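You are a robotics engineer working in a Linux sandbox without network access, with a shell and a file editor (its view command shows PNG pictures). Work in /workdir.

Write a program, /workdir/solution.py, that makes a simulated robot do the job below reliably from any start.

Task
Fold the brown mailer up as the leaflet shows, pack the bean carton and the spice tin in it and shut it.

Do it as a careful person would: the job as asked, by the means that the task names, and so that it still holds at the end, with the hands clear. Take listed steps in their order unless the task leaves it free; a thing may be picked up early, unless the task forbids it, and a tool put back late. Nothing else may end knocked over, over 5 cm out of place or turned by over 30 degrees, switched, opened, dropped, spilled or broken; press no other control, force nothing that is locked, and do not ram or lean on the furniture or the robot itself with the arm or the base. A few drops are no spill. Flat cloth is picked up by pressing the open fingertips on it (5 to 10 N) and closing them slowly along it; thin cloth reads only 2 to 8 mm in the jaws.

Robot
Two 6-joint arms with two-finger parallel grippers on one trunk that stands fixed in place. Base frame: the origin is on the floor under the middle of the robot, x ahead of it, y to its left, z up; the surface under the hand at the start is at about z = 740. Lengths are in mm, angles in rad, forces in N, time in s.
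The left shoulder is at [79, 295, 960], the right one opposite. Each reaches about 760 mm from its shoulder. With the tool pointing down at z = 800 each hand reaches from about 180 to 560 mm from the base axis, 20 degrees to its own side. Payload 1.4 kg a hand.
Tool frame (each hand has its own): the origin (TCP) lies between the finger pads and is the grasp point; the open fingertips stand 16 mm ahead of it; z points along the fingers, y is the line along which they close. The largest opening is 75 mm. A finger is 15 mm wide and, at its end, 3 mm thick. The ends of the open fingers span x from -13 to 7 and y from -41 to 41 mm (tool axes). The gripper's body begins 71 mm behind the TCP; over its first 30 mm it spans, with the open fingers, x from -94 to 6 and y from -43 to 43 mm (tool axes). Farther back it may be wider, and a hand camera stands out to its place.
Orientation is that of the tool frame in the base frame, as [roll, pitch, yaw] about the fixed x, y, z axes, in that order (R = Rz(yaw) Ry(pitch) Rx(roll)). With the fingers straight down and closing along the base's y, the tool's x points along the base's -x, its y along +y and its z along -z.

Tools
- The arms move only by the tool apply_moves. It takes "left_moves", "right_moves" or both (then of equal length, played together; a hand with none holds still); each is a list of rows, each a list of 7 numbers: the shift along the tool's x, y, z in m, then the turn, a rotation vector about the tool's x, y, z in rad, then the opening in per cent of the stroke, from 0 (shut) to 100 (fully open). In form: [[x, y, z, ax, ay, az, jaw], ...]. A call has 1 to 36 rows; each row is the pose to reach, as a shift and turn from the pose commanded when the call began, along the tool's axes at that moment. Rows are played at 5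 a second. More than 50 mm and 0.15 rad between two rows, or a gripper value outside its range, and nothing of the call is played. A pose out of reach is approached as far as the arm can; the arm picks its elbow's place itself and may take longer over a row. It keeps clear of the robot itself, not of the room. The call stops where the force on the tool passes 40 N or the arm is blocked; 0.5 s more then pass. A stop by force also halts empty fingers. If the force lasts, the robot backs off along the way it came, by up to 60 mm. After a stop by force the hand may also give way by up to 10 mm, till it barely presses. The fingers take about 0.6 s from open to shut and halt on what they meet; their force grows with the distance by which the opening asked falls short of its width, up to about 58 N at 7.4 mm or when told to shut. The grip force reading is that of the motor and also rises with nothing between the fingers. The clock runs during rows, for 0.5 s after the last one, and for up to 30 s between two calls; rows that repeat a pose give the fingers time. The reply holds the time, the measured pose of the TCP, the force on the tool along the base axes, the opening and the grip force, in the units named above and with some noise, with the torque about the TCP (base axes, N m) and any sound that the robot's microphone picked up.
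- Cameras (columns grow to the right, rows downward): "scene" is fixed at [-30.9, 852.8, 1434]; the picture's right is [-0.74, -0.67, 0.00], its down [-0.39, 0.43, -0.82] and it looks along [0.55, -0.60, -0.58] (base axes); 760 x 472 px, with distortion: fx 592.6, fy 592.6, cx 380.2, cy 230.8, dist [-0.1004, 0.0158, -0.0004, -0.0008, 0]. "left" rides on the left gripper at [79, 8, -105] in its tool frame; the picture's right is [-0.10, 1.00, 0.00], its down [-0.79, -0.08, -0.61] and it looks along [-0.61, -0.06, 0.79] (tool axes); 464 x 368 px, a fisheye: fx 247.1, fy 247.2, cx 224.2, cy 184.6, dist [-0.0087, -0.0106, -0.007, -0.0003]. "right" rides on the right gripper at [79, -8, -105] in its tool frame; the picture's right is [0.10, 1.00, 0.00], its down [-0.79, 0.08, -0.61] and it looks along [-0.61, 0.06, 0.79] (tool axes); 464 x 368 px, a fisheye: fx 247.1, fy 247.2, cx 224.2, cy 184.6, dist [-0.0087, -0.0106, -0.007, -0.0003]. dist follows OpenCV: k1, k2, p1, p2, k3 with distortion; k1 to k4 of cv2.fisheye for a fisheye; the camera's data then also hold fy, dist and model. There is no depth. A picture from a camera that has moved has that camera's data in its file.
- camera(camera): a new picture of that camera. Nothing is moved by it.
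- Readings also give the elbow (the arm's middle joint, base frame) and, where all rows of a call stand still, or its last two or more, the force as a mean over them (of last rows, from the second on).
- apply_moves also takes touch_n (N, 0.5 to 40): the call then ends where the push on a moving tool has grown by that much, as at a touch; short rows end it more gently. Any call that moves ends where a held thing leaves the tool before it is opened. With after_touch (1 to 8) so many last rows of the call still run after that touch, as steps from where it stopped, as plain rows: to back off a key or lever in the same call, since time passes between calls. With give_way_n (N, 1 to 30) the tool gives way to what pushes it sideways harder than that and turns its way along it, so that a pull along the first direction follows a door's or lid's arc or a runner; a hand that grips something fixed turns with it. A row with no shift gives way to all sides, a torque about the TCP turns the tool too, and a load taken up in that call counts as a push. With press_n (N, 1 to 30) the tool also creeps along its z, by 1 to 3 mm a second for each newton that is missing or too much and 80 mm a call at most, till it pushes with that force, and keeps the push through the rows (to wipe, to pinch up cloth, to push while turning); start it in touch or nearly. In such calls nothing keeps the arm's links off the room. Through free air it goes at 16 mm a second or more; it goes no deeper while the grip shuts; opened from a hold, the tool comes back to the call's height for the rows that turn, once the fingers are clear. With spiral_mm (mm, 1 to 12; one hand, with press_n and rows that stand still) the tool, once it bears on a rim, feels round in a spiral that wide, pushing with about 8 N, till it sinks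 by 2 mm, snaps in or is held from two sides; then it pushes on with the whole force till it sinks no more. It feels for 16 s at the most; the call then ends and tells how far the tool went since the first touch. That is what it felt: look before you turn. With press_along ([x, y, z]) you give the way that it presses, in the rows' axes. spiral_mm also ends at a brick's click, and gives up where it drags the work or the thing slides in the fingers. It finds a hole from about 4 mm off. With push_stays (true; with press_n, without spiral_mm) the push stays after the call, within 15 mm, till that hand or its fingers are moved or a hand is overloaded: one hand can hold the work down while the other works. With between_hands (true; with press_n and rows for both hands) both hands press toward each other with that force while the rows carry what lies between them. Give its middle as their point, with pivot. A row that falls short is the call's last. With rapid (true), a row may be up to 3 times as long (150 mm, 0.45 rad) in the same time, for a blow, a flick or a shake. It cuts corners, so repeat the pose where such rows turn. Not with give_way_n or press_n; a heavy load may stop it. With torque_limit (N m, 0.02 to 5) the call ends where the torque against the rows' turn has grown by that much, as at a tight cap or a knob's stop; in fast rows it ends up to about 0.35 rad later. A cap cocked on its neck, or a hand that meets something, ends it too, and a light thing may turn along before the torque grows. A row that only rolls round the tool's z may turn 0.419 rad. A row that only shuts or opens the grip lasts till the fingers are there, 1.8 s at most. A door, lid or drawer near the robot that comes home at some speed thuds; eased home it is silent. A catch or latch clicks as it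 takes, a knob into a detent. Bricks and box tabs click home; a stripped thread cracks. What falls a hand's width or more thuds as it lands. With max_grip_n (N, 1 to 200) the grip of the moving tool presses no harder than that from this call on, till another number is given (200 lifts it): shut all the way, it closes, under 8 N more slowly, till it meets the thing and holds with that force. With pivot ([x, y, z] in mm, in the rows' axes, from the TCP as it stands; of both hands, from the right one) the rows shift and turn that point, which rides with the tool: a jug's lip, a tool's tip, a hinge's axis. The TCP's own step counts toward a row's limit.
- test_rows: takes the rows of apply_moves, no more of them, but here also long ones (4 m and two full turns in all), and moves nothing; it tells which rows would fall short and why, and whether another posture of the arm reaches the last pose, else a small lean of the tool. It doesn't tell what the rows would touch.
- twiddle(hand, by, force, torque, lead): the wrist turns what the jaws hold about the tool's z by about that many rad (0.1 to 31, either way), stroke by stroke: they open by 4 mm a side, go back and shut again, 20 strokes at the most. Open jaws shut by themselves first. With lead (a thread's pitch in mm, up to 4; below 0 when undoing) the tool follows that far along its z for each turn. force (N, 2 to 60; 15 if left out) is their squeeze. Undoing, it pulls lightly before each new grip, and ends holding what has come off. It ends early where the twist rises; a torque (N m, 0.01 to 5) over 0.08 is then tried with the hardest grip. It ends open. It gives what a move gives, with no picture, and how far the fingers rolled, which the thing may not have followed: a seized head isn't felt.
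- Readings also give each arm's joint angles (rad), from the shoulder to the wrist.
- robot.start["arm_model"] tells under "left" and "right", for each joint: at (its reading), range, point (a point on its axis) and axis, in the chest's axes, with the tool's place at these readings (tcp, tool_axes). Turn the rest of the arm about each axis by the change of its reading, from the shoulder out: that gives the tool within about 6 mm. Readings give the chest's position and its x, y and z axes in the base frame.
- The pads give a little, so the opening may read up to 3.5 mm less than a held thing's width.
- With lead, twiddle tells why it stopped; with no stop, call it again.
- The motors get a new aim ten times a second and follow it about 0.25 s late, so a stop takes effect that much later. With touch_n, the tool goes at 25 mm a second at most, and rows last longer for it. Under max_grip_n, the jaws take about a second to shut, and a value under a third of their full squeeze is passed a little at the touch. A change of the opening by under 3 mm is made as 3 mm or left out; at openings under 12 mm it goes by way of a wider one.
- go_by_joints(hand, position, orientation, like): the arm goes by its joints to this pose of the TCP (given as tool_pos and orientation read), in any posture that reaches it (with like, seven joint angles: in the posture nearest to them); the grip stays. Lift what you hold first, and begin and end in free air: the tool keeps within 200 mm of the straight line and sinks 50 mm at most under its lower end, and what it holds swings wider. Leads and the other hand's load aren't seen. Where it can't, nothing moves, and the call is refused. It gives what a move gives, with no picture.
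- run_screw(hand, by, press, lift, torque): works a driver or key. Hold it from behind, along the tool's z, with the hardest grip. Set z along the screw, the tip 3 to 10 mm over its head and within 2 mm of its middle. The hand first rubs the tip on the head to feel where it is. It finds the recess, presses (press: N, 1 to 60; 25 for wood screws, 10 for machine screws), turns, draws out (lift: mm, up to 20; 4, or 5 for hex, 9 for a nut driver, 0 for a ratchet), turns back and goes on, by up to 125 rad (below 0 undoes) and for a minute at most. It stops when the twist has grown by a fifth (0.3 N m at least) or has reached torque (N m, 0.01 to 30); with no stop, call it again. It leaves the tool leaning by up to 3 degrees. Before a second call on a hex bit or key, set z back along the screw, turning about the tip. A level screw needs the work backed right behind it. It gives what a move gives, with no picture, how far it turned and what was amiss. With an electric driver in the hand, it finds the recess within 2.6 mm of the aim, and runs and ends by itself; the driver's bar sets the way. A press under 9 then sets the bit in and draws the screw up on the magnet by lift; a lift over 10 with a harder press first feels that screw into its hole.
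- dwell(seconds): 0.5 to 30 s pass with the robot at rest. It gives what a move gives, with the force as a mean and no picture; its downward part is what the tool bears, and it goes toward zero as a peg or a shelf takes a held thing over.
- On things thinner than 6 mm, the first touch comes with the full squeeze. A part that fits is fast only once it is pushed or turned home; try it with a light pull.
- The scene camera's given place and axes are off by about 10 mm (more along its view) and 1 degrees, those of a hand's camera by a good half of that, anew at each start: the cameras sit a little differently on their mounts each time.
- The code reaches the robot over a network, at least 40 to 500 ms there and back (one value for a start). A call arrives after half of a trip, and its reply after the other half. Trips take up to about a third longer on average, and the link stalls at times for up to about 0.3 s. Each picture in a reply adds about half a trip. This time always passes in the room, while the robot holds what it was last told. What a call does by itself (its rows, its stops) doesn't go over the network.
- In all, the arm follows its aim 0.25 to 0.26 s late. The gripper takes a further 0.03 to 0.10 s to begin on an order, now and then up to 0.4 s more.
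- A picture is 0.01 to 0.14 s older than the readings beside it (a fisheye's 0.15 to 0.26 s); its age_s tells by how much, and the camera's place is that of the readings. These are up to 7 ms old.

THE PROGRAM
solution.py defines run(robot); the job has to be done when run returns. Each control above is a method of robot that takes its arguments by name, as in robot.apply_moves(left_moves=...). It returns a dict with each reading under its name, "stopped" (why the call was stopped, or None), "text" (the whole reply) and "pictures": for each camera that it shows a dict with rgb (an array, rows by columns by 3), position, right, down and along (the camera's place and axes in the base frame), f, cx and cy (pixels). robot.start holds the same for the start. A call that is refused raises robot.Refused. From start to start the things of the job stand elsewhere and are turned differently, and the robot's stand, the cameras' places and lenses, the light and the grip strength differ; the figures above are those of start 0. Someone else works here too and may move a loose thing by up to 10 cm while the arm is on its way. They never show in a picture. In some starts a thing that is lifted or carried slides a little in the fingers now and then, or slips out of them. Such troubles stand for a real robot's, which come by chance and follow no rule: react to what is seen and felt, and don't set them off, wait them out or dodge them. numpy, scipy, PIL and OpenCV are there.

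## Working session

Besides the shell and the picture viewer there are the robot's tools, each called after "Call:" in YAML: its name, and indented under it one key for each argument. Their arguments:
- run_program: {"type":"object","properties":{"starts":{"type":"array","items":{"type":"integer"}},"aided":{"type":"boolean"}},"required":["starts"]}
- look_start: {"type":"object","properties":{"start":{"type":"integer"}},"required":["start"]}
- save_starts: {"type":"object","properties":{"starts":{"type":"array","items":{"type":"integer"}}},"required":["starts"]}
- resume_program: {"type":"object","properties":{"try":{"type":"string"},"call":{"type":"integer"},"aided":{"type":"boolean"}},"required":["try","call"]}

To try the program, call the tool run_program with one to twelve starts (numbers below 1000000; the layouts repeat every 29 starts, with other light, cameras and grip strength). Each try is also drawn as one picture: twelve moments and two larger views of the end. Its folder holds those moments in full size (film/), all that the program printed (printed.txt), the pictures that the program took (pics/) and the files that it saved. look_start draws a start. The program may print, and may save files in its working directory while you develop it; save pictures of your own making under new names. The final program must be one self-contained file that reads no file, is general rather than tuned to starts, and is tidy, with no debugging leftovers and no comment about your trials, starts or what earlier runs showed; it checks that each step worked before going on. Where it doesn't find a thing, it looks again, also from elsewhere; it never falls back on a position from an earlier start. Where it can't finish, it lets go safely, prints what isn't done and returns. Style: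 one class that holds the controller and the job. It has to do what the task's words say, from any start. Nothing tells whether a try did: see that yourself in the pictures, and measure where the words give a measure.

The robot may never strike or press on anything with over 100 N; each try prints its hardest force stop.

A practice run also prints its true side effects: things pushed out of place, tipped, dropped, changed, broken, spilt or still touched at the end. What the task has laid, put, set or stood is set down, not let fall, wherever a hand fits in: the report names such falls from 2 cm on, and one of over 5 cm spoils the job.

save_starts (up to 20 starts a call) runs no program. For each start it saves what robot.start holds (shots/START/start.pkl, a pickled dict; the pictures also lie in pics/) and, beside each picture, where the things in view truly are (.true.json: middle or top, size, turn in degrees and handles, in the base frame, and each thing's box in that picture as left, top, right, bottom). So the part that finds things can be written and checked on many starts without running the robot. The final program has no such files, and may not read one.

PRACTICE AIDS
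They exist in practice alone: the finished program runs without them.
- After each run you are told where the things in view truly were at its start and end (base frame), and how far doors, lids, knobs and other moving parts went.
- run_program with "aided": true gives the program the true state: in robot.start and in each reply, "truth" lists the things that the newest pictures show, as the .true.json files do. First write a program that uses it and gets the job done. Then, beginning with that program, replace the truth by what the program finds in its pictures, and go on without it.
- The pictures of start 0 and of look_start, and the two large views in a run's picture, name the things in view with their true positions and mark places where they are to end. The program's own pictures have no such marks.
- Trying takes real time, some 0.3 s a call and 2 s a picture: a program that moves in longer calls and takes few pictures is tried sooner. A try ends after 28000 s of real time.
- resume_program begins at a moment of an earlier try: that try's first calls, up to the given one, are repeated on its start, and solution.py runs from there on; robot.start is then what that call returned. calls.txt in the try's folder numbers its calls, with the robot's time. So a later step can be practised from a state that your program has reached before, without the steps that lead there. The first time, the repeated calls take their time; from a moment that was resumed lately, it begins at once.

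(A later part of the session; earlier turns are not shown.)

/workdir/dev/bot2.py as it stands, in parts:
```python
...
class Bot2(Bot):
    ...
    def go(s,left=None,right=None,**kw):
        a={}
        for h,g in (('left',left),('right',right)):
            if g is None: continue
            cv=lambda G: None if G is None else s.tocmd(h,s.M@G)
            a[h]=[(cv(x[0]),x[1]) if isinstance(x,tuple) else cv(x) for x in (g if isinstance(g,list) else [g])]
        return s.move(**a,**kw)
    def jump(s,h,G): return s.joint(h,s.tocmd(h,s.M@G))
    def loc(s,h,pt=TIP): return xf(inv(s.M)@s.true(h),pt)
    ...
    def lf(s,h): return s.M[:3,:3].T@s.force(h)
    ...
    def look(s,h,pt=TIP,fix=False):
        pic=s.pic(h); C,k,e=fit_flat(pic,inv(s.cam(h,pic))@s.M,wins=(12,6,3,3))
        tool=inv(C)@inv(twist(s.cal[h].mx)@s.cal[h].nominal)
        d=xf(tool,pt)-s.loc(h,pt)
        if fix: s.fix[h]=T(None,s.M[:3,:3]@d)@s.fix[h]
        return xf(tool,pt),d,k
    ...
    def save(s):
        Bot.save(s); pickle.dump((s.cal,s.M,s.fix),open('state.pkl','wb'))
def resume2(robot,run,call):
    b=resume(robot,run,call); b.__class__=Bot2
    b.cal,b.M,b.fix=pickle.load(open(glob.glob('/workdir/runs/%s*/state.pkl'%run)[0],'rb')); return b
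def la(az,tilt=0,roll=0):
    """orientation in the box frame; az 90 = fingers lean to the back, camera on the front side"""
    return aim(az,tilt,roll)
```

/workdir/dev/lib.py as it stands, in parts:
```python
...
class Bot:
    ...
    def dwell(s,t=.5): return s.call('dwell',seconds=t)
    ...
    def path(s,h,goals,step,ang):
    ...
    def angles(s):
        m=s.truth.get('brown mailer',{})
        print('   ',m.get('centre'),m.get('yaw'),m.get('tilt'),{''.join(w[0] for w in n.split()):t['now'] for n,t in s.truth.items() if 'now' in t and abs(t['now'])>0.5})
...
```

```bash
cd /workdir; cat > solution.py <<'E'
import sys; sys.path.insert(0,'/workdir/dev')
from bot2 import *
def run(robot):
    b=resume2(robot,'013',38); b.fix['right']=np.eye(4)
    RL=la(30,30)
    b.go(left=[at(RL,[-50,0,15]),at(RL,[-85,35,15])],hold=2); b.go(left=at(RL,[-85,35,-4]),step=4,hold=1)
    R,pt,jaw=la(180,0),A(5,0,16),0; X=70
    b.jump('right',at(R,[X,-136,40],pt))
    b.go(right=(at(R,[X,-136,8],pt),jaw),hold=3); print(b.look('right',pt,True))
    b.go(right=at(R,[X,-136,-1.5],pt),step=4,hold=2)
    b.go(right=at(R,[X,-122,-1.5],pt),step=4,hold=2)
    P=lambda r,a: at(R,[X,-61.6-r*np.cos(np.radians(a)),r*np.sin(np.radians(a))],pt)
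    b.go(right=[P(60,a) for a in np.arange(0,21,2)]); b.angles()
    for a in (30,40,50,60):
        b.go(right=P(58,a),step=4); print(a,b.loc('right',pt),b.lf('right'),end=''); b.angles()
    for a in (70,90,110,130,150,160,170):
        b.go(right=[P(50,x) for x in np.arange(50,a+1,10)],step=12,hold=2); print(a,b.loc('right',pt),b.lf('right'),end=''); b.angles()
        b.go(right=[P(50,x) for x in np.arange(a,9,-10)],step=20,hold=2); b.angles()
        if a in (90,130): b.dwell(10); b.angles()
        if a==150: b.pic('scene');b.pic('left')
    b.dwell(5); b.angles(); b.dwell(20); b.angles()
    b.pic('scene');b.pic('left')
    b.save()
E
```

```text
(no output)
```

Call:
resume_program:
  try: "013_start12"
  call: 38
  aided: true

```text
start 12: the program ran to its end; ended at 175 s after 34 calls; force stops 0; side effects: sampler is still touched; picture: runs/015_start12/film.png
truly, at the start (base frame, mm): brown mailer middle [376.0, -12.0, 741.0], turned -94.0 degrees; bean carton middle [499.0, 350.0, 751.0], turned -21.0 degrees; brown mailer inside top [380.0, -13.0, 743.0], turned -94.0 degrees; spice tin middle [559.0, -252.0, 749.0], turned -167.0 degrees; brown mailer right inner wall middle [361.0, -223.0, 741.0], turned to 0.0 degrees (shut 90.0, open 0.0); brown mailer right wall top middle [364.0, -187.0, 741.0], turned to 0.0 degrees (shut 90.0, open 0.0); brown mailer right outer wall middle [367.0, -149.0, 741.0], turned to 0.0 degrees (shut 90.0, open 0.0); brown mailer right front ear middle [273.0, -133.0, 741.0], turned to -0.0 degrees (shut 90.0, open 0.0); brown mailer left inner wall middle [391.0, 199.0, 741.0], turned to 0.0 degrees (shut 90.0, open 0.0); brown mailer right back ear middle [461.0, -146.0, 741.0],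 turned to 0.0 degrees (shut 90.0, open 0.0); brown mailer left wall top middle [388.0, 162.0, 741.0], turned to 0.0 degrees (shut 90.0, open 0.0); brown mailer left front ear middle [291.0, 122.0, 741.0], turned to -0.0 degrees (shut 90.0, open 0.0)
truly, at the end (base frame, mm): brown mailer middle [377.0, -13.0, 741.0], turned -94.0 degrees; bean carton middle [499.0, 350.0, 751.0], turned -21.0 degrees; brown mailer inside top [381.0, -14.0, 743.0], turned -94.0 degrees; spice tin middle [559.0, -252.0, 749.0], turned -167.0 degrees; brown mailer left outer wall middle [387.0, 124.0, 741.0], turned to 0.0 degrees (shut 90.0, open 0.0); brown mailer right front ear middle [274.0, -134.0, 742.0], turned to -0.0 degrees (shut 90.0, open 0.0); brown mailer left back ear middle [480.0, 107.0, 741.0], turned to 0.0 degrees (shut 90.0, open 0.0); brown mailer front wall middle [282.0, -6.0, 742.0], turned to -0.0 degrees (shut 90.0, open 0.0); brown mailer left wall top middle [390.0, 161.0, 742.0], turned to -0.0 degrees (shut 90.0, open 0.0); brown mailer back wall middle [473.0, -20.0, 741.0], turned to 0.0 degrees (shut 90.0, open 0.0); brown mailer left inner wall middle [393.0, 198.0, 742.0], turned to -0.0 degrees (shut 90.0, open 0.0); brown mailer left front ear middle [293.0, 121.0, 741.0], turned to 0.0 degrees (shut 90.0, open 0.0); brown mailer right outer wall middle [367.0, -151.0, 742.0], turned to -0.0 degrees (shut 90.0, open 0.0); brown mailer right wall top middle [364.0, -188.0, 742.0], turned to -0.0 degrees (shut 90.0, open 0.0); brown mailer left lid wing middle [575.0, 90.0, 741.0], turned to 0.0 degrees (shut 90.0, open 0.0); brown mailer right inner wall middle [362.0, -224.0, 742.0], turned to 0.0 degrees (shut 90.0, open 0.0)
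truly, parts that move: brown mailer right inner wall turns from 90 (shut) to 0 (open) degrees: 0 at the start, 0 to 0 on the way, 0 at the end; brown mailer right wall top turns from 90 (shut) to 0 (open) degrees: 0 at the start, 0 to 0 on the way, -0 at the end; brown mailer right outer wall turns from 90 (shut) to 0 (open) degrees: 0 at the start, 0 to 0 on the way, -0 at the end; brown mailer right front ear turns from 90 (shut) to 0 (open) degrees: -0 at the start, -0 to -0 on the way, -0 at the end; brown mailer left inner wall turns from 90 (shut) to 0 (open) degrees: 0 at the start, 0 to 0 on the way, -0 at the end; brown mailer right back ear turns from 90 (shut) to 0 (open) degrees: 0 at the start, 0 to 0 on the way, -0 at the end; brown mailer left wall top turns from 90 (shut) to 0 (open) degrees: 0 at the start, 0 to 0 on the way, -0 at the end; brown mailer left front ear turns from 90 (shut) to 0 (open) degrees: -0 at the start, -0 to -0 on the way, 0 at the end
(array([  67.91, -135.53,    6.21]), array([-2.81,  0.97, -2.92]), 82)
    [376.0, -13.0, 741.0] -94.0 0 {}
30 [  69.79 -112.24   26.7 ] [-0.44 -0.84 -2.1 ]    [376.0, -13.0, 741.0] -94.0 0 {}
40 [  69.35 -107.08   35.52] [-0.61  0.15 -2.9 ]    [376.0, -13.0, 741.0] -94.0 0 {}
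50 [ 69.62 -99.19  42.89] [-0.75 -0.66 -1.3 ]    [376.0, -13.0, 741.0] -94.0 0 {}
60 [ 70.14 -91.51  48.26] [-0.26 -0.52 -1.5 ]    [376.0, -13.0, 741.0] -94.0 0 {}
70 [ 68.21 -78.6   48.01] [ 2.11 -2.22  0.2 ]    [376.0, -13.0, 741.0] -94.0 0 {}
    [377.0, -13.0, 741.0] -94.0 0 {}
90 [ 67.61 -60.47  50.17] [ 1.88 -2.03  0.83]    [377.0, -13.0, 741.0] -94.0 0 {}
    [377.0, -13.0, 741.0] -94.0 0 {}
    [377.0, -13.0, 741.0] -94.0 0 {}
110 [ 69.17 -44.94  48.36] [ 2.02 -1.95  0.54]    [377.0, -13.0, 741.0] -94.0 0 {}
    [377.0, -13.0, 741.0] -94.0 0 {}
130 [ 70.39 -30.1   39.01] [ 1.77 -2.38  0.89]    [377.0, -13.0, 741.0] -94.0 0 {}
    [377.0, -13.0, 741.0] -94.0 0 {}
    [377.0, -13.0, 741.0] -94.0 0 {}
150 [ 70.37 -19.86  26.55] [ 0.68 -1.66  1.04]    [377.0, -13.0, 741.0] -94.0 0 {}
    [377.0, -13.0, 741.0] -94.0 0 {}
160 [ 70.52 -16.41  18.08] [ 1.22 -2.39  0.85]    [377.0, -13.0, 741.0] -94.0 0 {}
    [377.0, -13.0, 741.0] -94.0 0 {}
170 [ 71.23 -13.34  10.72] [ 1.44 -2.08  0.93]    [377.0, -13.0, 741.0] -94.0 0 {}
    [377.0, -13.0, 741.0] -94.0 0 {}
    [377.0, -13.0, 741.0] -94.0 0 {}
    [377.0, -13.0, 741.0] -94.0 0 {}
```

```bash
cd /workdir; python3 - <<'E'
s=open('solution.py').read()
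s=s.replace("print(b.look('right',pt,True))","print(b.look('right',pt))")
s=s.replace("[X,-136,-1.5],pt),step=4,hold=2)","[X,-136,-5],pt),step=4,hold=2); print(b.loc('right',pt),b.lf('right'))")
s=s.replace("    b.go(right=at(R,[X,-122,-1.5],pt),step=4,hold=2)\n","    b.go(right=[at(R,[X,-120,-4],pt)]+[at(R,[X,-120,z],pt) for z in np.arange(-4,3,.5)],step=4,hold=0); print(b.loc('right',pt),b.lf('right'))\n")
s=s.replace("P(60,a) for a in np.arange(0,21,2)]); b.angles()","P(58,a) for a in np.arange(4,21,2)]); b.angles()\n    if b.truth['front wall']['now']<3: b.save(); return")
open('solution.py','w').write(s)
E
```

```text
(no output)
```

Call:
resume_program:
  try: "013_start12"
  call: 38
  aided: true

```text
start 12: the program ran to its end; ended at 71 s after 8 calls; force stops 0; side effects: sampler is still touched; picture: runs/016_start12/film.png
truly, at the start (base frame, mm): brown mailer middle [376.0, -12.0, 741.0], turned -94.0 degrees; bean carton middle [499.0, 350.0, 751.0], turned -21.0 degrees; brown mailer inside top [380.0, -13.0, 743.0], turned -94.0 degrees; spice tin middle [559.0, -252.0, 749.0], turned -167.0 degrees; brown mailer right inner wall middle [361.0, -223.0, 741.0], turned to 0.0 degrees (shut 90.0, open 0.0); brown mailer right wall top middle [364.0, -187.0, 741.0], turned to 0.0 degrees (shut 90.0, open 0.0); brown mailer right outer wall middle [367.0, -149.0, 741.0], turned to 0.0 degrees (shut 90.0, open 0.0); brown mailer right front ear middle [273.0, -133.0, 741.0], turned to -0.0 degrees (shut 90.0, open 0.0); brown mailer left inner wall middle [391.0, 199.0, 741.0], turned to 0.0 degrees (shut 90.0, open 0.0); brown mailer right back ear middle [461.0, -146.0, 741.0], turned to 0.0 degrees (shut 90.0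, open 0.0); brown mailer left wall top middle [388.0, 162.0, 741.0], turned to 0.0 degrees (shut 90.0, open 0.0); brown mailer left front ear middle [291.0, 122.0, 741.0], turned to -0.0 degrees (shut 90.0, open 0.0)
truly, at the end (base frame, mm): brown mailer middle [382.0, -15.0, 741.0], turned -92.0 degrees; bean carton middle [499.0, 350.0, 751.0], turned -21.0 degrees; brown mailer inside top [386.0, -15.0, 743.0], turned -92.0 degrees; spice tin middle [559.0, -252.0, 749.0], turned -167.0 degrees; brown mailer left outer wall middle [388.0, 123.0, 742.0], turned to 0.0 degrees (shut 90.0, open 0.0); brown mailer left back ear middle [481.0, 109.0, 742.0], turned to 0.0 degrees (shut 90.0, open 0.0); brown mailer front wall middle [287.0, -10.0, 742.0], turned to 0.1 degrees (shut 90.0, open 0.0); brown mailer right front ear middle [282.0, -138.0, 742.0], turned to 0.0 degrees (shut 90.0, open 0.0); brown mailer left wall top middle [389.0, 160.0, 742.0], turned to -0.0 degrees (shut 90.0, open 0.0); brown mailer back wall middle [477.0, -19.0, 741.0], turned to 0.0 degrees (shut 90.0, open 0.0); brown mailer left inner wall middle [391.0, 197.0, 742.0], turned to -0.0 degrees (shut 90.0, open 0.0); brown mailer left front ear middle [293.0, 117.0, 742.0], turned to 0.0 degrees (shut 90.0, open 0.0); brown mailer right outer wall middle [376.0, -152.0, 742.0], turned to 0.0 degrees (shut 90.0, open 0.0); brown mailer left lid wing middle [577.0, 94.0, 742.0], turned to 0.0 degrees (shut 90.0, open 0.0); brown mailer right wall top middle [374.0, -189.0, 742.0], turned to -0.0 degrees (shut 90.0, open 0.0); brown mailer lid middle [571.0, -23.0, 741.0], turned to -0.0 degrees (shut 90.0, open 0.0)
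truly, parts that move: brown mailer right inner wall turns from 90 (shut) to 0 (open) degrees: 0 at the start, 0 to 0 on the way, -0 at the end; brown mailer right wall top turns from 90 (shut) to 0 (open) degrees: 0 at the start, 0 to 0 on the way, -0 at the end; brown mailer right outer wall turns from 90 (shut) to 0 (open) degrees: 0 at the start, 0 to 0 on the way, 0 at the end; brown mailer right front ear turns from 90 (shut) to 0 (open) degrees: -0 at the start, -0 to -0 on the way, 0 at the end; brown mailer left inner wall turns from 90 (shut) to 0 (open) degrees: 0 at the start, 0 to 0 on the way, -0 at the end; brown mailer right back ear turns from 90 (shut) to 0 (open) degrees: 0 at the start, 0 to 0 on the way, 0 at the end; brown mailer left wall top turns from 90 (shut) to 0 (open) degrees: 0 at the start, 0 to 0 on the way, -0 at the end; brown mailer left front ear turns from 90 (shut) to 0 (open) degrees: -0 at the start, -0 to -0 on the way, 0 at the end
(array([  67.89, -135.5 ,    7.36]), array([-2.83,  0.99, -1.76]), 84)
[  71.41 -136.83   -1.27] [ 0.9  -1.38 11.54]
[  73.89 -126.46    1.12] [-1.38 -0.3  -2.2 ]
    [382.0, -15.0, 741.0] -92.0 0 {}
```

```bash
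cd /workdir; ls; ls dev runs; cat dev/lib.py
```

```text
dev
pics
runs
shots
solution.py
start0
tmp
dev:
__pycache__
bot2.py
cal.py
lib.py
mont.py
vis.py

runs:
003_start12
004_start12
005_start12
006_start12
007_start12
008_start12
009_start12
010_start12
011_start10
011_start12
012_start12
013_start12
014_start12
015_start12
016_start12
import numpy as np, pickle, time, cv2
from scipy.spatial.transform import Rotation as Rot
np.set_printoptions(precision=2,suppress=True,linewidth=160)
A=lambda *a: np.array(a,float)
def unit(v): v=np.asarray(v,float); return v/np.linalg.norm(v)
def rv(v): return cv2.Rodrigues(np.asarray(v,float))[0]
def logr(R): return Rot.from_matrix(R).as_rotvec()
def rpy2R(o): return Rot.from_euler('xyz',o).as_matrix()
def R2rpy(R): return Rot.from_matrix(R).as_euler('xyz')
def Rz(d): return rv([0,0,np.radians(d)])
def Rx(d): return rv([np.radians(d),0,0])
def Ry(d): return rv([0,np.radians(d),0])
DOWN=np.diag([-1.,1,-1])
def T(R=None,p=None):
    M=np.eye(4)
    if R is not None: M[:3,:3]=R
    if p is not None: M[:3,3]=p
    return M
inv=np.linalg.inv
def tool(z,x):
    z=unit(z); x=np.asarray(x,float); x=unit(x-z*(x@z)); return np.c_[x,np.cross(z,x),z]
J=[0,1,3,4,5,6]
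class Kin:
    def __init__(s,m,chest=(0,0,960)):
        s.at=np.array(m['at'])[J]; s.rng=np.array(m['range'])[J]
        s.pt=np.array(m['point'])[J]+chest; s.ax=np.array([unit(m['axis'][j]) for j in J])
        U,_,V=np.linalg.svd(np.array(m['tool_axes']).T)
        s.T0=T(U@V,np.array(m['tcp'])+chest)
    def fk(s,q,jac=False,links=False):
        M=np.eye(4); ax=[];pt=[];L=[]
        for i in range(6):
            ax.append(M[:3,:3]@s.ax[i]); pt.append(M[:3,:3]@s.pt[i]+M[:3,3])
            R=rv(s.ax[i]*(q[i]-s.at[i])); M=M@T(R,s.pt[i]-R@s.pt[i])
        M=M@s.T0
        if links: return M,np.array(pt),np.array(ax)
        if not jac: return M
        ax=np.array(ax);pt=np.array(pt)
        return M,np.r_[np.cross(ax,M[:3,3]-pt).T,ax.T]
    def ik(s,G,q=None,n=60):
        if q is None:
            q=A(0,.7,1.4,1.,1.57,0)
            d=G[:2,3]-s.pt[0,:2]; q[0]=np.arctan2(d[1],d[0])*s.ax[0,2]
        q=q.copy(); W=A(1,1,1,200,200,200)
        for i in range(n):
            M,Jm=s.fk(q,True); e=np.r_[G[:3,3]-M[:3,3],logr(G[:3,:3]@M[:3,:3].T)]*W
            if np.linalg.norm(e)<.05: break
            Jm=Jm*W[:,None]
            dq=np.linalg.solve(Jm.T@Jm+25*np.eye(6),Jm.T@e); dq*=min(1,.4/np.abs(dq).max())
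            q=np.clip(q+dq,s.rng[:,0],s.rng[:,1])
        return q,np.linalg.norm(e)
def project(pic,Pc):
    Pc=np.asarray(Pc,float); d=pic['dist']
    if pic['model']=='fisheye':
        r=np.hypot(Pc[...,0],Pc[...,1])+1e-9; th=np.arctan2(r,Pc[...,2]); t2=th*th
        k=th*(1+t2*(d[0]+t2*(d[1]+t2*(d[2]+t2*d[3]))))/r
        return np.stack([pic['f']*k*Pc[...,0]+pic['cx'],pic['fy']*k*Pc[...,1]+pic['cy']],-1)
    x=Pc[...,0]/Pc[...,2];y=Pc[...,1]/Pc[...,2];r2=x*x+y*y;k=1+r2*(d[0]+r2*(d[1]+r2*d[4]))
    return np.stack([pic['f']*(x*k+2*d[2]*x*y+d[3]*(r2+2*x*x))+pic['cx'],pic['fy']*(y*k+d[2]*(r2+2*y*y)+2*d[3]*x*y)+pic['cy']],-1)
def rays(pic,uv):
    uv=np.asarray(uv,float); x=(uv[...,0]-pic['cx'])/pic['f'];y=(uv[...,1]-pic['cy'])/pic['fy'];d=pic['dist']
    if pic['model']=='fisheye':
        td=np.hypot(x,y)+1e-9; th=td.copy()
        for _ in range(8): t2=th*th; th=td/(1+t2*(d[0]+t2*(d[1]+t2*(d[2]+t2*d[3]))))
        return np.stack([np.sin(th)*x/td,np.sin(th)*y/td,np.cos(th)],-1)
    a,b=x.copy(),y.copy()
    for _ in range(8):
        r2=a*a+b*b;k=1+r2*(d[0]+r2*(d[1]+r2*d[4]))
        a,b=(x-2*d[2]*a*b-d[3]*(r2+2*a*a))/k,(y-d[2]*(r2+2*b*b)-2*d[3]*a*b)/k
    v=np.stack([a,b,np.ones_like(a)],-1); return v/np.linalg.norm(v,axis=-1,keepdims=True)
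def camT(pic):
    U,_,V=np.linalg.svd(np.c_[pic['right'],pic['down'],pic['along']]); return T(U@V,pic['position'])
def xf(M,P): return np.asarray(P,float)@M[:3,:3].T+M[:3,3]
class Bot:
    def __init__(s,robot):
        s.r=robot; s.last=robot.start; s.log=[]; s.truth={}; s.n=0
        if 'arm_model' in robot.start: am=robot.start['arm_model']
        else: am=pickle.load(open('/workdir/shots/0/start.pkl','rb'))['arm_model']
        s.kin={h:Kin(am[h]) for h in ('left','right')}
        s.cmd={h:s.pose(h) for h in s.kin}; s.jaw={h:min(100,s.last[h+'_finger_gap']/.75) for h in s.kin}
        s.note(robot.start,'start',{})
    def note(s,r,name,kw):
        for t in r.get('truth',[]) or []: s.truth[t['name'].replace('brown mailer ','')]=t
        if 't' in r: s.last=r
        s.log.append((name,kw,r,{h:s.cmd[h].copy() for h in s.cmd}))
    def call(s,name,**kw):
        r=getattr(s.r,name)(**kw); s.n+=1; s.note(r,name,kw); return r
    def save(s,n='log.pkl'): pickle.dump(s.log,open(n,'wb'))
    def pose(s,h): return T(rpy2R(s.last[h+'_orientation']),s.last[h+'_tool_pos'])
    def q(s,h): return np.array(s.last[h+'_joint angles'])[J]
    def force(s,h): return np.array(s.last.get(h+'_mean force',s.last[h+'_wrist_force']))
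    def pic(s,c): return s.call('camera',camera=c)['pictures'][c]
    def dwell(s,t=.5): return s.call('dwell',seconds=t)
    def joint(s,h,G):
        r=s.call('go_by_joints',hand=h,position=list(G[:3,3]),orientation=list(R2rpy(G[:3,:3]))); s.cmd[h]=G.copy(); s.log[-1][3][h]=G.copy(); return r
    def path(s,h,goals,step,ang):
        out=[];cur=s.cmd[h];j=s.jaw[h]
        for g in goals:
            if isinstance(g,tuple): G,j2=g
            else: G,j2=g,j
            if G is None: G=cur
            w=logr(cur[:3,:3].T@G[:3,:3]); d=G[:3,3]-cur[:3,3]
            n=max(1,int(np.ceil(max(np.linalg.norm(d)/step,np.linalg.norm(w)/ang)-1e-6)))
            for i in range(1,n+1): out.append((T(cur[:3,:3]@rv(w*i/n),cur[:3,3]+d*i/n),j+(j2-j)*i/n))
            cur=G;j=j2
        return out
    def move(s,left=None,right=None,step=30,ang=.14,hold=0,**kw):
        P={h:s.path(h,g if isinstance(g,list) else [g],step,ang) for h,g in (('left',left),('right',right)) if g is not None}
        n=max(len(p) for p in P.values())+hold
        for h in P: P[h]+=[P[h][-1]]*(n-len(P[h]))
        for k in range(0,n,36):
            a={}
            for h in P:
                C=inv(s.cmd[h]); a[h+'_moves']=[[*((C@G)[:3,3]/1000),*logr((C@G)[:3,:3]),float(np.clip(j,0,100))] for G,j in P[h][k:k+36]]
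                a[h+'_moves']=[[float(x) for x in r] for r in a[h+'_moves']]
            r=s.call('apply_moves',**a,**kw)
            for h in P:
                seg=P[h][k:k+36]
                if r['stopped']:
                    pts=[s.cmd[h]]+[G for G,_ in seg]; m=s.pose(h); best=None
                    for a0,b0 in zip(pts,pts[1:]):
                        d=b0[:3,3]-a0[:3,3]; t=np.clip((m[:3,3]-a0[:3,3])@d/max(d@d,1e-9),0,1); p=a0[:3,3]+t*d; e=np.linalg.norm(p-m[:3,3])
                        if best is None or e<best[0]: best=(e,T(a0[:3,:3]@rv(t*logr(a0[:3,:3].T@b0[:3,:3])),p))
                    s.cmd[h]=best[1]
                else: s.cmd[h]=seg[-1][0]
                s.jaw[h]=seg[-1][1]
            s.log[-1]=s.log[-1][:3]+({h:s.cmd[h].copy() for h in s.cmd},)
            extra=[l for l in r['text'].split('\n') if not l.startswith(('t:','left_','right_','chest','left joints','right joints'))]
            if extra: print('  [%d]'%s.n,[e[:110] for e in extra])
            if r['stopped']: break
        return r
    def by(s,h,d): return T(s.cmd[h][:3,:3],s.cmd[h][:3,3]+d)
    def show(s,tag='',hands=('left','right')):
        o='[%d] %s'%(s.n,tag)
        for h in hands: o+=' %s p%s e%s F%s'%(h[0],np.round(s.pose(h)[:3,3],1),np.round(s.pose(h)[:3,3]-s.cmd[h][:3,3],1),np.round(s.force(h),1))
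        print(o)
    def angles(s):
        m=s.truth.get('brown mailer',{})
        print('   ',m.get('centre'),m.get('yaw'),m.get('tilt'),{''.join(w[0] for w in n.split()):t['now'] for n,t in s.truth.items() if 'now' in t and abs(t['now'])>0.5})
def aim(az,tilt,roll=0):
    """fingers point to azimuth az, tilted from straight down; roll 0: camera side below/behind"""
    return Rz(az)@Ry(-tilt)@DOWN@Rz(roll)
TIP=A(5,0,16)
def at(R,p,pt=TIP): return T(R,np.asarray(p,float)-R@pt)
def boxT(b):
    m=b.truth['brown mailer']; return T(Rz(m['yaw']),[*m['centre'][:2],740])
def tip(b,h,pt=TIP): return xf(b.pose(h),pt)
import glob
def resume(robot,run,call):
    L=pickle.load(open(glob.glob('/workdir/runs/%s*/log.pkl'%run)[0],'rb'))[:call+1]
    assert len(L)==call+1
    b=Bot.__new__(Bot); b.r=robot; b.truth={}; b.n=call; b.log=[]
    b.kin={h:Kin(L[0][2]['arm_model'][h]) for h in ('left','right')}; b.jaw={'left':100,'right':100}
    for n,kw,r,c in L:
        b.cmd=c; b.note(r,n,kw)
        for h in b.jaw:
            if h+'_moves' in kw: b.jaw[h]=kw[h+'_moves'][-1][6]
    b.cmd={h:c[h].copy() for h in c}
    return b
```

```bash
cd /workdir; cat dev/vis.py dev/cal.py dev/bot2.py solution.py
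```

```text
from lib import *
from scipy.ndimage import map_coordinates
def brown(pic):
    im=cv2.GaussianBlur(pic['rgb'].astype('f4'),(0,0),.7)+4
    return np.log(im[...,0]/im[...,2]),im.mean(-1)
HALF=[(10,-129),(100,-129),None,(101,-128),(131,-125),(155.5,-112),(155.5,-67),None,(159,-62),(170,-62),None,(174,-58.5),(242,-55.7),(242,-46),None,(245,-41),(245,-24),None,(242,-18),(242,18),None,(245,24),(245,41),None,(242,46),(242,55.7),(174,58.5),None,(170,62),(159,62),None,(155.5,67),(155.5,112),(131,125),(112,127),None,(110,140.5),(122,150),(133,162),(143,175),(149,185),(149,222),(96,241.5),None,(86,254),(86,292),(81,304),(69,310.5),(0,310.5)]
def samples(half,ds=4):
    P=[];N=[]
    for a,b in zip(half,half[1:]):
        if a is None or b is None: continue
        a,b=A(*a),A(*b);l=np.linalg.norm(b-a);n=max(1,int(l/ds));d=(b-a)/l
        for i in range(n): P.append(a+(b-a)*(i+.5)/n);N.append([d[1],-d[0]])
    P,N=np.array(P),np.array(N)
    P=np.r_[P,P*[-1,1]];N=np.r_[N,N*[-1,1]]
    return np.c_[P,0*P[:,0]+2.],np.c_[N,0*P[:,0]]
def fit_flat(pic,C,half=None,wins=(24,12,6,3,3),show=None):
    """C: box->camera"""
    P,N=samples(half or HALF); S,V=brown(pic); H,Wd=S.shape
    for w in wins:
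        uv=project(pic,xf(C,P)); n=project(pic,xf(C,P+N*.5))-uv
        tg=project(pic,xf(C,P+np.cross(N,[0,0,.5])))-uv; tg/=np.linalg.norm(tg,axis=1)[:,None]
        m=np.c_[tg[:,1],-tg[:,0]]; m*=np.sign((m*n).sum(1))[:,None]
        t=np.arange(-w-3,w+3.1,.5); Q=uv[:,None]+m[:,None]*t[None,:,None]
        s=map_coordinates(S,[Q[...,1],Q[...,0]],order=1,cval=np.nan);v=map_coordinates(V,[Q[...,1],Q[...,0]],order=1,cval=np.nan)
        g=s[:,:-12]+s[:,2:-10]+s[:,4:-8]-s[:,8:-4]-s[:,10:-2]-s[:,12:]; g/=3
        g[~(v[:,12:]>v[:,:-12]*.9)]=0; g=np.nan_to_num(g)
        k=np.argmax(g*(1-.3*np.abs(t[6:-6])/w),1); i=np.arange(len(P)); kk=np.clip(k,1,g.shape[1]-2)
        a,b_,c=g[i,kk-1],g[i,kk],g[i,kk+1]; off=t[6:-6][kk]+.5*np.clip(.5*(a-c)/np.minimum(a-2*b_+c,-1e-6),-1,1)
        ok=(b_>.15)&(k==kk); tgt=uv+m*off[:,None]
        for it in range(4):
            f=lambda x:((project(pic,xf(T(rv(x[3:]),x[:3])@C,P[ok]))-tgt[ok])*m[ok]).sum(1)
            r=f(np.zeros(6)); Jm=np.stack([(f(np.eye(6)[j]*1e-4)-r)/1e-4 for j in range(6)],1)
            wt=1/(1+(r/max(.7,w/4))**2)
            x=-np.linalg.solve(Jm.T@(Jm*wt[:,None])+np.diag([1e-2]*3+[3e2]*3),Jm.T@(wt*r)); C=T(rv(x[3:]),x[:3])@C
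    return C,int((np.abs(r)<1).sum()),float(np.median(np.abs(r)))
def rect(pic,C,s=3,x0=-260,x1=260,y0=-145,y1=325,z=2.):
    X,Y=np.meshgrid(np.arange(x0,x1,1/s),np.arange(y1,y0,-1/s)); Pc=xf(C,np.stack([X,Y,0*X+z],-1))
    uv=project(pic,Pc).astype('f4'); return cv2.remap(pic['rgb'][...,::-1].copy(),uv[...,0],uv[...,1],cv2.INTER_CUBIC)
from vis import *
from scipy.optimize import least_squares
def twist(x): return T(rv(x[3:6]),x[:3])
def untwist(M): return np.r_[M[:3,3],logr(M[:3,:3])]
ZI=A(12,5,0,-10,-20,-30,-40); XI=A(-3.5,-11,-15.4,-22.2,-28.8,-35.5,-42.6)
ZO=A(14.5,11,5,0,-10,-20,-30,-40,-50,-56); TO=A(2.95,3.8,4.8,5.8,7.3,10.9,15.15,19.3,23.4,24.85)
def finger_model(g=37.5):
    zi=np.arange(10,-40,-2.); zo=np.arange(14,-56,-2.); P=[];Tg=[];N=[]
    for s in (1,-1):
        fi=lambda z:np.c_[np.interp(-z,-ZI,XI),0*z+s*g,z]; fo=lambda z:np.c_[0*z+6.5,s*(g+np.interp(-z,-ZO,TO)),z]
        P+=[fi(zi),fo(zo),[[5,s*(g+1),16.35]]*3]; Tg+=[fi(zi-.5)-fi(zi),fo(zo-.5)-fo(zo),[[0,.5,0]]*3]; N+=[np.tile([0,-s,0],(len(zi),1)),np.tile([0,s,0],(len(zo),1)),[[0,0,1]]*3]
    return np.concatenate(P),np.concatenate(Tg),np.concatenate(N).astype(float)
def fsearch(pic,V,C,mod,w):
    P,Tg,N=mod; uv=project(pic,xf(C,P)); tg=project(pic,xf(C,P+Tg))-uv; tg/=np.linalg.norm(tg,axis=1)[:,None]
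    m=np.c_[tg[:,1],-tg[:,0]]; m*=np.sign((m*(project(pic,xf(C,P+N))-uv)).sum(1))[:,None]
    t=np.arange(-w-1.5,w+1.6,.5); Q=uv[:,None]+m[:,None]*t[None,:,None]
    v=map_coordinates(V,[Q[...,1],Q[...,0]],order=1,mode='nearest'); g=v[:,6:]+v[:,5:-1]+v[:,4:-2]-v[:,2:-4]-v[:,1:-5]-v[:,:-6]
    k=np.argmax(g,1);i=np.arange(len(P));kk=np.clip(k,1,g.shape[1]-2);a,b,c=g[i,kk-1],g[i,kk],g[i,kk+1]
    off=t[3:-3][kk]+.5*np.clip(.5*(a-c)/np.minimum(a-2*b+c,-1e-6),-1,1)
    return uv+m*off[:,None],m,(k==kk)&(b>25)
def fit_mount(pics,nominal):
    """nominal: camera in tool. returns x with true = twist(x)@nominal"""
    V=np.median([cv2.GaussianBlur(p['rgb'].astype('f4').mean(-1),(0,0),.6) for p in pics],0); pic=pics[0]; mod=finger_model(); x=np.zeros(6)
    for w in (28,14,7,3,3):
        tgt,m,ok=fsearch(pic,V,inv(twist(x)@nominal),mod,w)
        f=lambda x:np.r_[((project(pic,xf(inv(twist(x)@nominal),mod[0]))-tgt)*m).sum(1)*ok,x/[6,6,6,.012,.012,.012]*1.5]
        r=least_squares(f,x,loss='cauchy',f_scale=max(.7,w/4),x_scale=[1,1,1,.01,.01,.01]); x=r.x
    return x,r.jac.T@r.jac,(np.abs(r.fun[:-6])[ok]<.7).sum()
def flat_info(pic,C):
    P,N=samples(HALF); uv=project(pic,xf(C,P)); H,W=pic['rgb'].shape[:2]; S,V=brown(pic)
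    ui=project(pic,xf(C,P-4*N)); uo=project(pic,xf(C,P+4*N)); g=lambda I,u: map_coordinates(I,[u[:,1],u[:,0]],order=1,cval=np.nan)
    ok=(g(S,ui)-g(S,uo)>.2)&(g(V,uo)>g(V,ui)*.9); tg=project(pic,xf(C,P+np.cross(N,[0,0,.5])))-uv; tg/=np.linalg.norm(tg,axis=1)[:,None]; m=np.c_[tg[:,1],-tg[:,0]]
    Jm=np.stack([((project(pic,xf(twist(np.eye(6)[j]*1e-4)@C,P))-uv)*m).sum(1)[ok]/1e-4 for j in range(6)],1)
    cov=inv(Jm.T@Jm/1.5**2+np.diag([1e-4]*3+[1.]*3))+np.diag([.4**2]*3+[.0015**2]*3)
    return np.linalg.cholesky(inv(cov)).T
SQ=np.radians([.7,.7,.9,1.5,2,2.5])
class Cal:
    def __init__(s,kin,nominal): s.kin=kin; s.nominal=nominal; s.dq=np.zeros(6); s.mx=np.zeros(6)
    def true(s,Tr,q,dq=None): return s.kin.fk(q+(s.dq if dq is None else dq))@inv(s.kin.fk(q))@Tr
    def cam(s,pic,q,dq=None,mx=None): return s.true(camT(pic)@inv(s.nominal),q,dq)@twist(s.mx if mx is None else mx)@s.nominal
def bundle(cals,obs,mounts,M0):
    hs=list(cals)
    def res(p):
        M=M0@T(rv([0,0,p[2]]),[p[0],p[1],0]); out=[]
        for i,h in enumerate(hs):
            dq,mx=p[3+12*i:9+12*i],p[9+12*i:15+12*i]
            out+=[dq/SQ,mounts[h][1]@(mx-mounts[h][0])]
            for pic,q,C,Lw in obs[h]: out.append(Lw@untwist(inv(cals[h].cam(pic,q,dq,mx))@M@inv(C)))
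        return np.concatenate(out)
    p0=np.concatenate([np.zeros(3)]+[np.r_[np.zeros(6),mounts[h][0]] for h in hs])
    r=least_squares(res,p0,loss='soft_l1',f_scale=1.5,x_scale=[1,1,.01]+([.01]*6+[1]*3+[.01]*3)*len(hs)); p=r.x
    for i,h in enumerate(hs): cals[h].dq,cals[h].mx=p[3+12*i:9+12*i],p[9+12*i:15+12*i]
    return M0@T(rv([0,0,p[2]]),[p[0],p[1],0]),r
def mount_obs(pics,nominal):
    x,I,n=fit_mount(pics,nominal); cov=inv(I)*.6**2+np.diag([.3**2]*3+[.002**2]*3)
    return x,np.linalg.cholesky(inv(cov)).T,n
from cal import *
Z=A(0,0,1)
class Bot2(Bot):
    def setup(s):
        st=s.log[0][2]
        s.cal={h:Cal(s.kin[h],inv(T(rpy2R(st[h+'_orientation']),st[h+'_tool_pos']))@camT(st['pictures'][h])) for h in s.kin}
        s.fix={h:np.eye(4) for h in s.kin}
    def tocmd(s,h,G):
        G=inv(s.fix[h])@G; q,e=s.kin[h].ik(G,s.q(h))
        if e>1: q,e=s.kin[h].ik(G)
        if e>1: print('   unreachable',h,G[:3,3],round(e,1),q)
        return s.kin[h].fk(q-s.cal[h].dq)@inv(s.kin[h].fk(q))@G
    def true(s,h): return s.fix[h]@s.cal[h].true(s.pose(h),s.q(h))
    def goal(s,h):
        q,e=s.kin[h].ik(s.cmd[h],s.q(h)); return s.fix[h]@s.cal[h].true(s.cmd[h],q)
    def go(s,left=None,right=None,**kw):
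        a={}
        for h,g in (('left',left),('right',right)):
            if g is None: continue
            cv=lambda G: None if G is None else s.tocmd(h,s.M@G)
            a[h]=[(cv(x[0]),x[1]) if isinstance(x,tuple) else cv(x) for x in (g if isinstance(g,list) else [g])]
        return s.move(**a,**kw)
    def jump(s,h,G): return s.joint(h,s.tocmd(h,s.M@G))
    def loc(s,h,pt=TIP): return xf(inv(s.M)@s.true(h),pt)
    def lgoal(s,h): return inv(s.M)@s.goal(h)
    def lby(s,h,d): return T(None,d)@s.lgoal(h)
    def lf(s,h): return s.M[:3,:3].T@s.force(h)
    def cam(s,h,pic): return s.fix[h]@s.cal[h].cam(pic,s.q(h))
    def look(s,h,pt=TIP,fix=False):
        pic=s.pic(h); C,k,e=fit_flat(pic,inv(s.cam(h,pic))@s.M,wins=(12,6,3,3))
        tool=inv(C)@inv(twist(s.cal[h].mx)@s.cal[h].nominal)
        d=xf(tool,pt)-s.loc(h,pt)
        if fix: s.fix[h]=T(None,s.M[:3,:3]@d)@s.fix[h]
        return xf(tool,pt),d,k
    def calibrate(s):
        M=boxT(s); obs={h:[] for h in s.kin}; op={h:[] for h in s.kin}; s.M=np.eye(4)
        for h,sg in (('left',1),('right',-1)):
            home=s.cmd[h].copy()
            for p,az,tl in [((330,100,930),-20,-5),((400,60,860),-90,0),((300,20,850),0,10),((420,100,870),20,-15),((350,30,880),-70,-5)]:
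                s.joint(h,T(aim(sg*az,tl),A(*p)*[1,sg,1])); s.move(**{h:(None,100)},hold=2); pic=s.pic(h)
                C,k,e=fit_flat(pic,inv(camT(pic))@M,wins=(36,24,12,6,3,3)); op[h].append(pic)
                if k>120: obs[h].append((pic,s.q(h),C,flat_info(pic,C)))
            s.joint(h,T(aim(0,0),[300,sg*280,900]))
        s.M,r=bundle(s.cal,obs,{h:mount_obs(op[h],s.cal[h].nominal) for h in s.kin},M)
        for h in s.kin: print(h,len(obs[h]),np.degrees(s.cal[h].dq),s.cal[h].mx)
        print((inv(M)@s.M)[:3,3])
    def note(s,r,name,kw):
        Bot.note(s,r,name,kw)
    def save(s):
        Bot.save(s); pickle.dump((s.cal,s.M,s.fix),open('state.pkl','wb'))
def resume2(robot,run,call):
    b=resume(robot,run,call); b.__class__=Bot2
    b.cal,b.M,b.fix=pickle.load(open(glob.glob('/workdir/runs/%s*/state.pkl'%run)[0],'rb')); return b
def la(az,tilt=0,roll=0):
    """orientation in the box frame; az 90 = fingers lean to the back, camera on the front side"""
    return aim(az,tilt,roll)
import sys; sys.path.insert(0,'/workdir/dev')
from bot2 import *
def run(robot):
    b=resume2(robot,'013',38); b.fix['right']=np.eye(4)
    RL=la(30,30)
    b.go(left=[at(RL,[-50,0,15]),at(RL,[-85,35,15])],hold=2); b.go(left=at(RL,[-85,35,-4]),step=4,hold=1)
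    R,pt,jaw=la(180,0),A(5,0,16),0; X=70
    b.jump('right',at(R,[X,-136,40],pt))
    b.go(right=(at(R,[X,-136,8],pt),jaw),hold=3); print(b.look('right',pt))
    b.go(right=at(R,[X,-136,-5],pt),step=4,hold=2); print(b.loc('right',pt),b.lf('right'))
    b.go(right=[at(R,[X,-120,-4],pt)]+[at(R,[X,-120,z],pt) for z in np.arange(-4,3,.5)],step=4,hold=0); print(b.loc('right',pt),b.lf('right'))
    P=lambda r,a: at(R,[X,-61.6-r*np.cos(np.radians(a)),r*np.sin(np.radians(a))],pt)
    b.go(right=[P(58,a) for a in np.arange(4,21,2)]); b.angles()
    if b.truth['front wall']['now']<3: b.save(); return
    for a in (30,40,50,60):
        b.go(right=P(58,a),step=4); print(a,b.loc('right',pt),b.lf('right'),end=''); b.angles()
    for a in (70,90,110,130,150,160,170):
        b.go(right=[P(50,x) for x in np.arange(50,a+1,10)],step=12,hold=2); print(a,b.loc('right',pt),b.lf('right'),end=''); b.angles()
        b.go(right=[P(50,x) for x in np.arange(a,9,-10)],step=20,hold=2); b.angles()
        if a in (90,130): b.dwell(10); b.angles()
        if a==150: b.pic('scene');b.pic('left')
    b.dwell(5); b.angles(); b.dwell(20); b.angles()
    b.pic('scene');b.pic('left')
    b.save()
```

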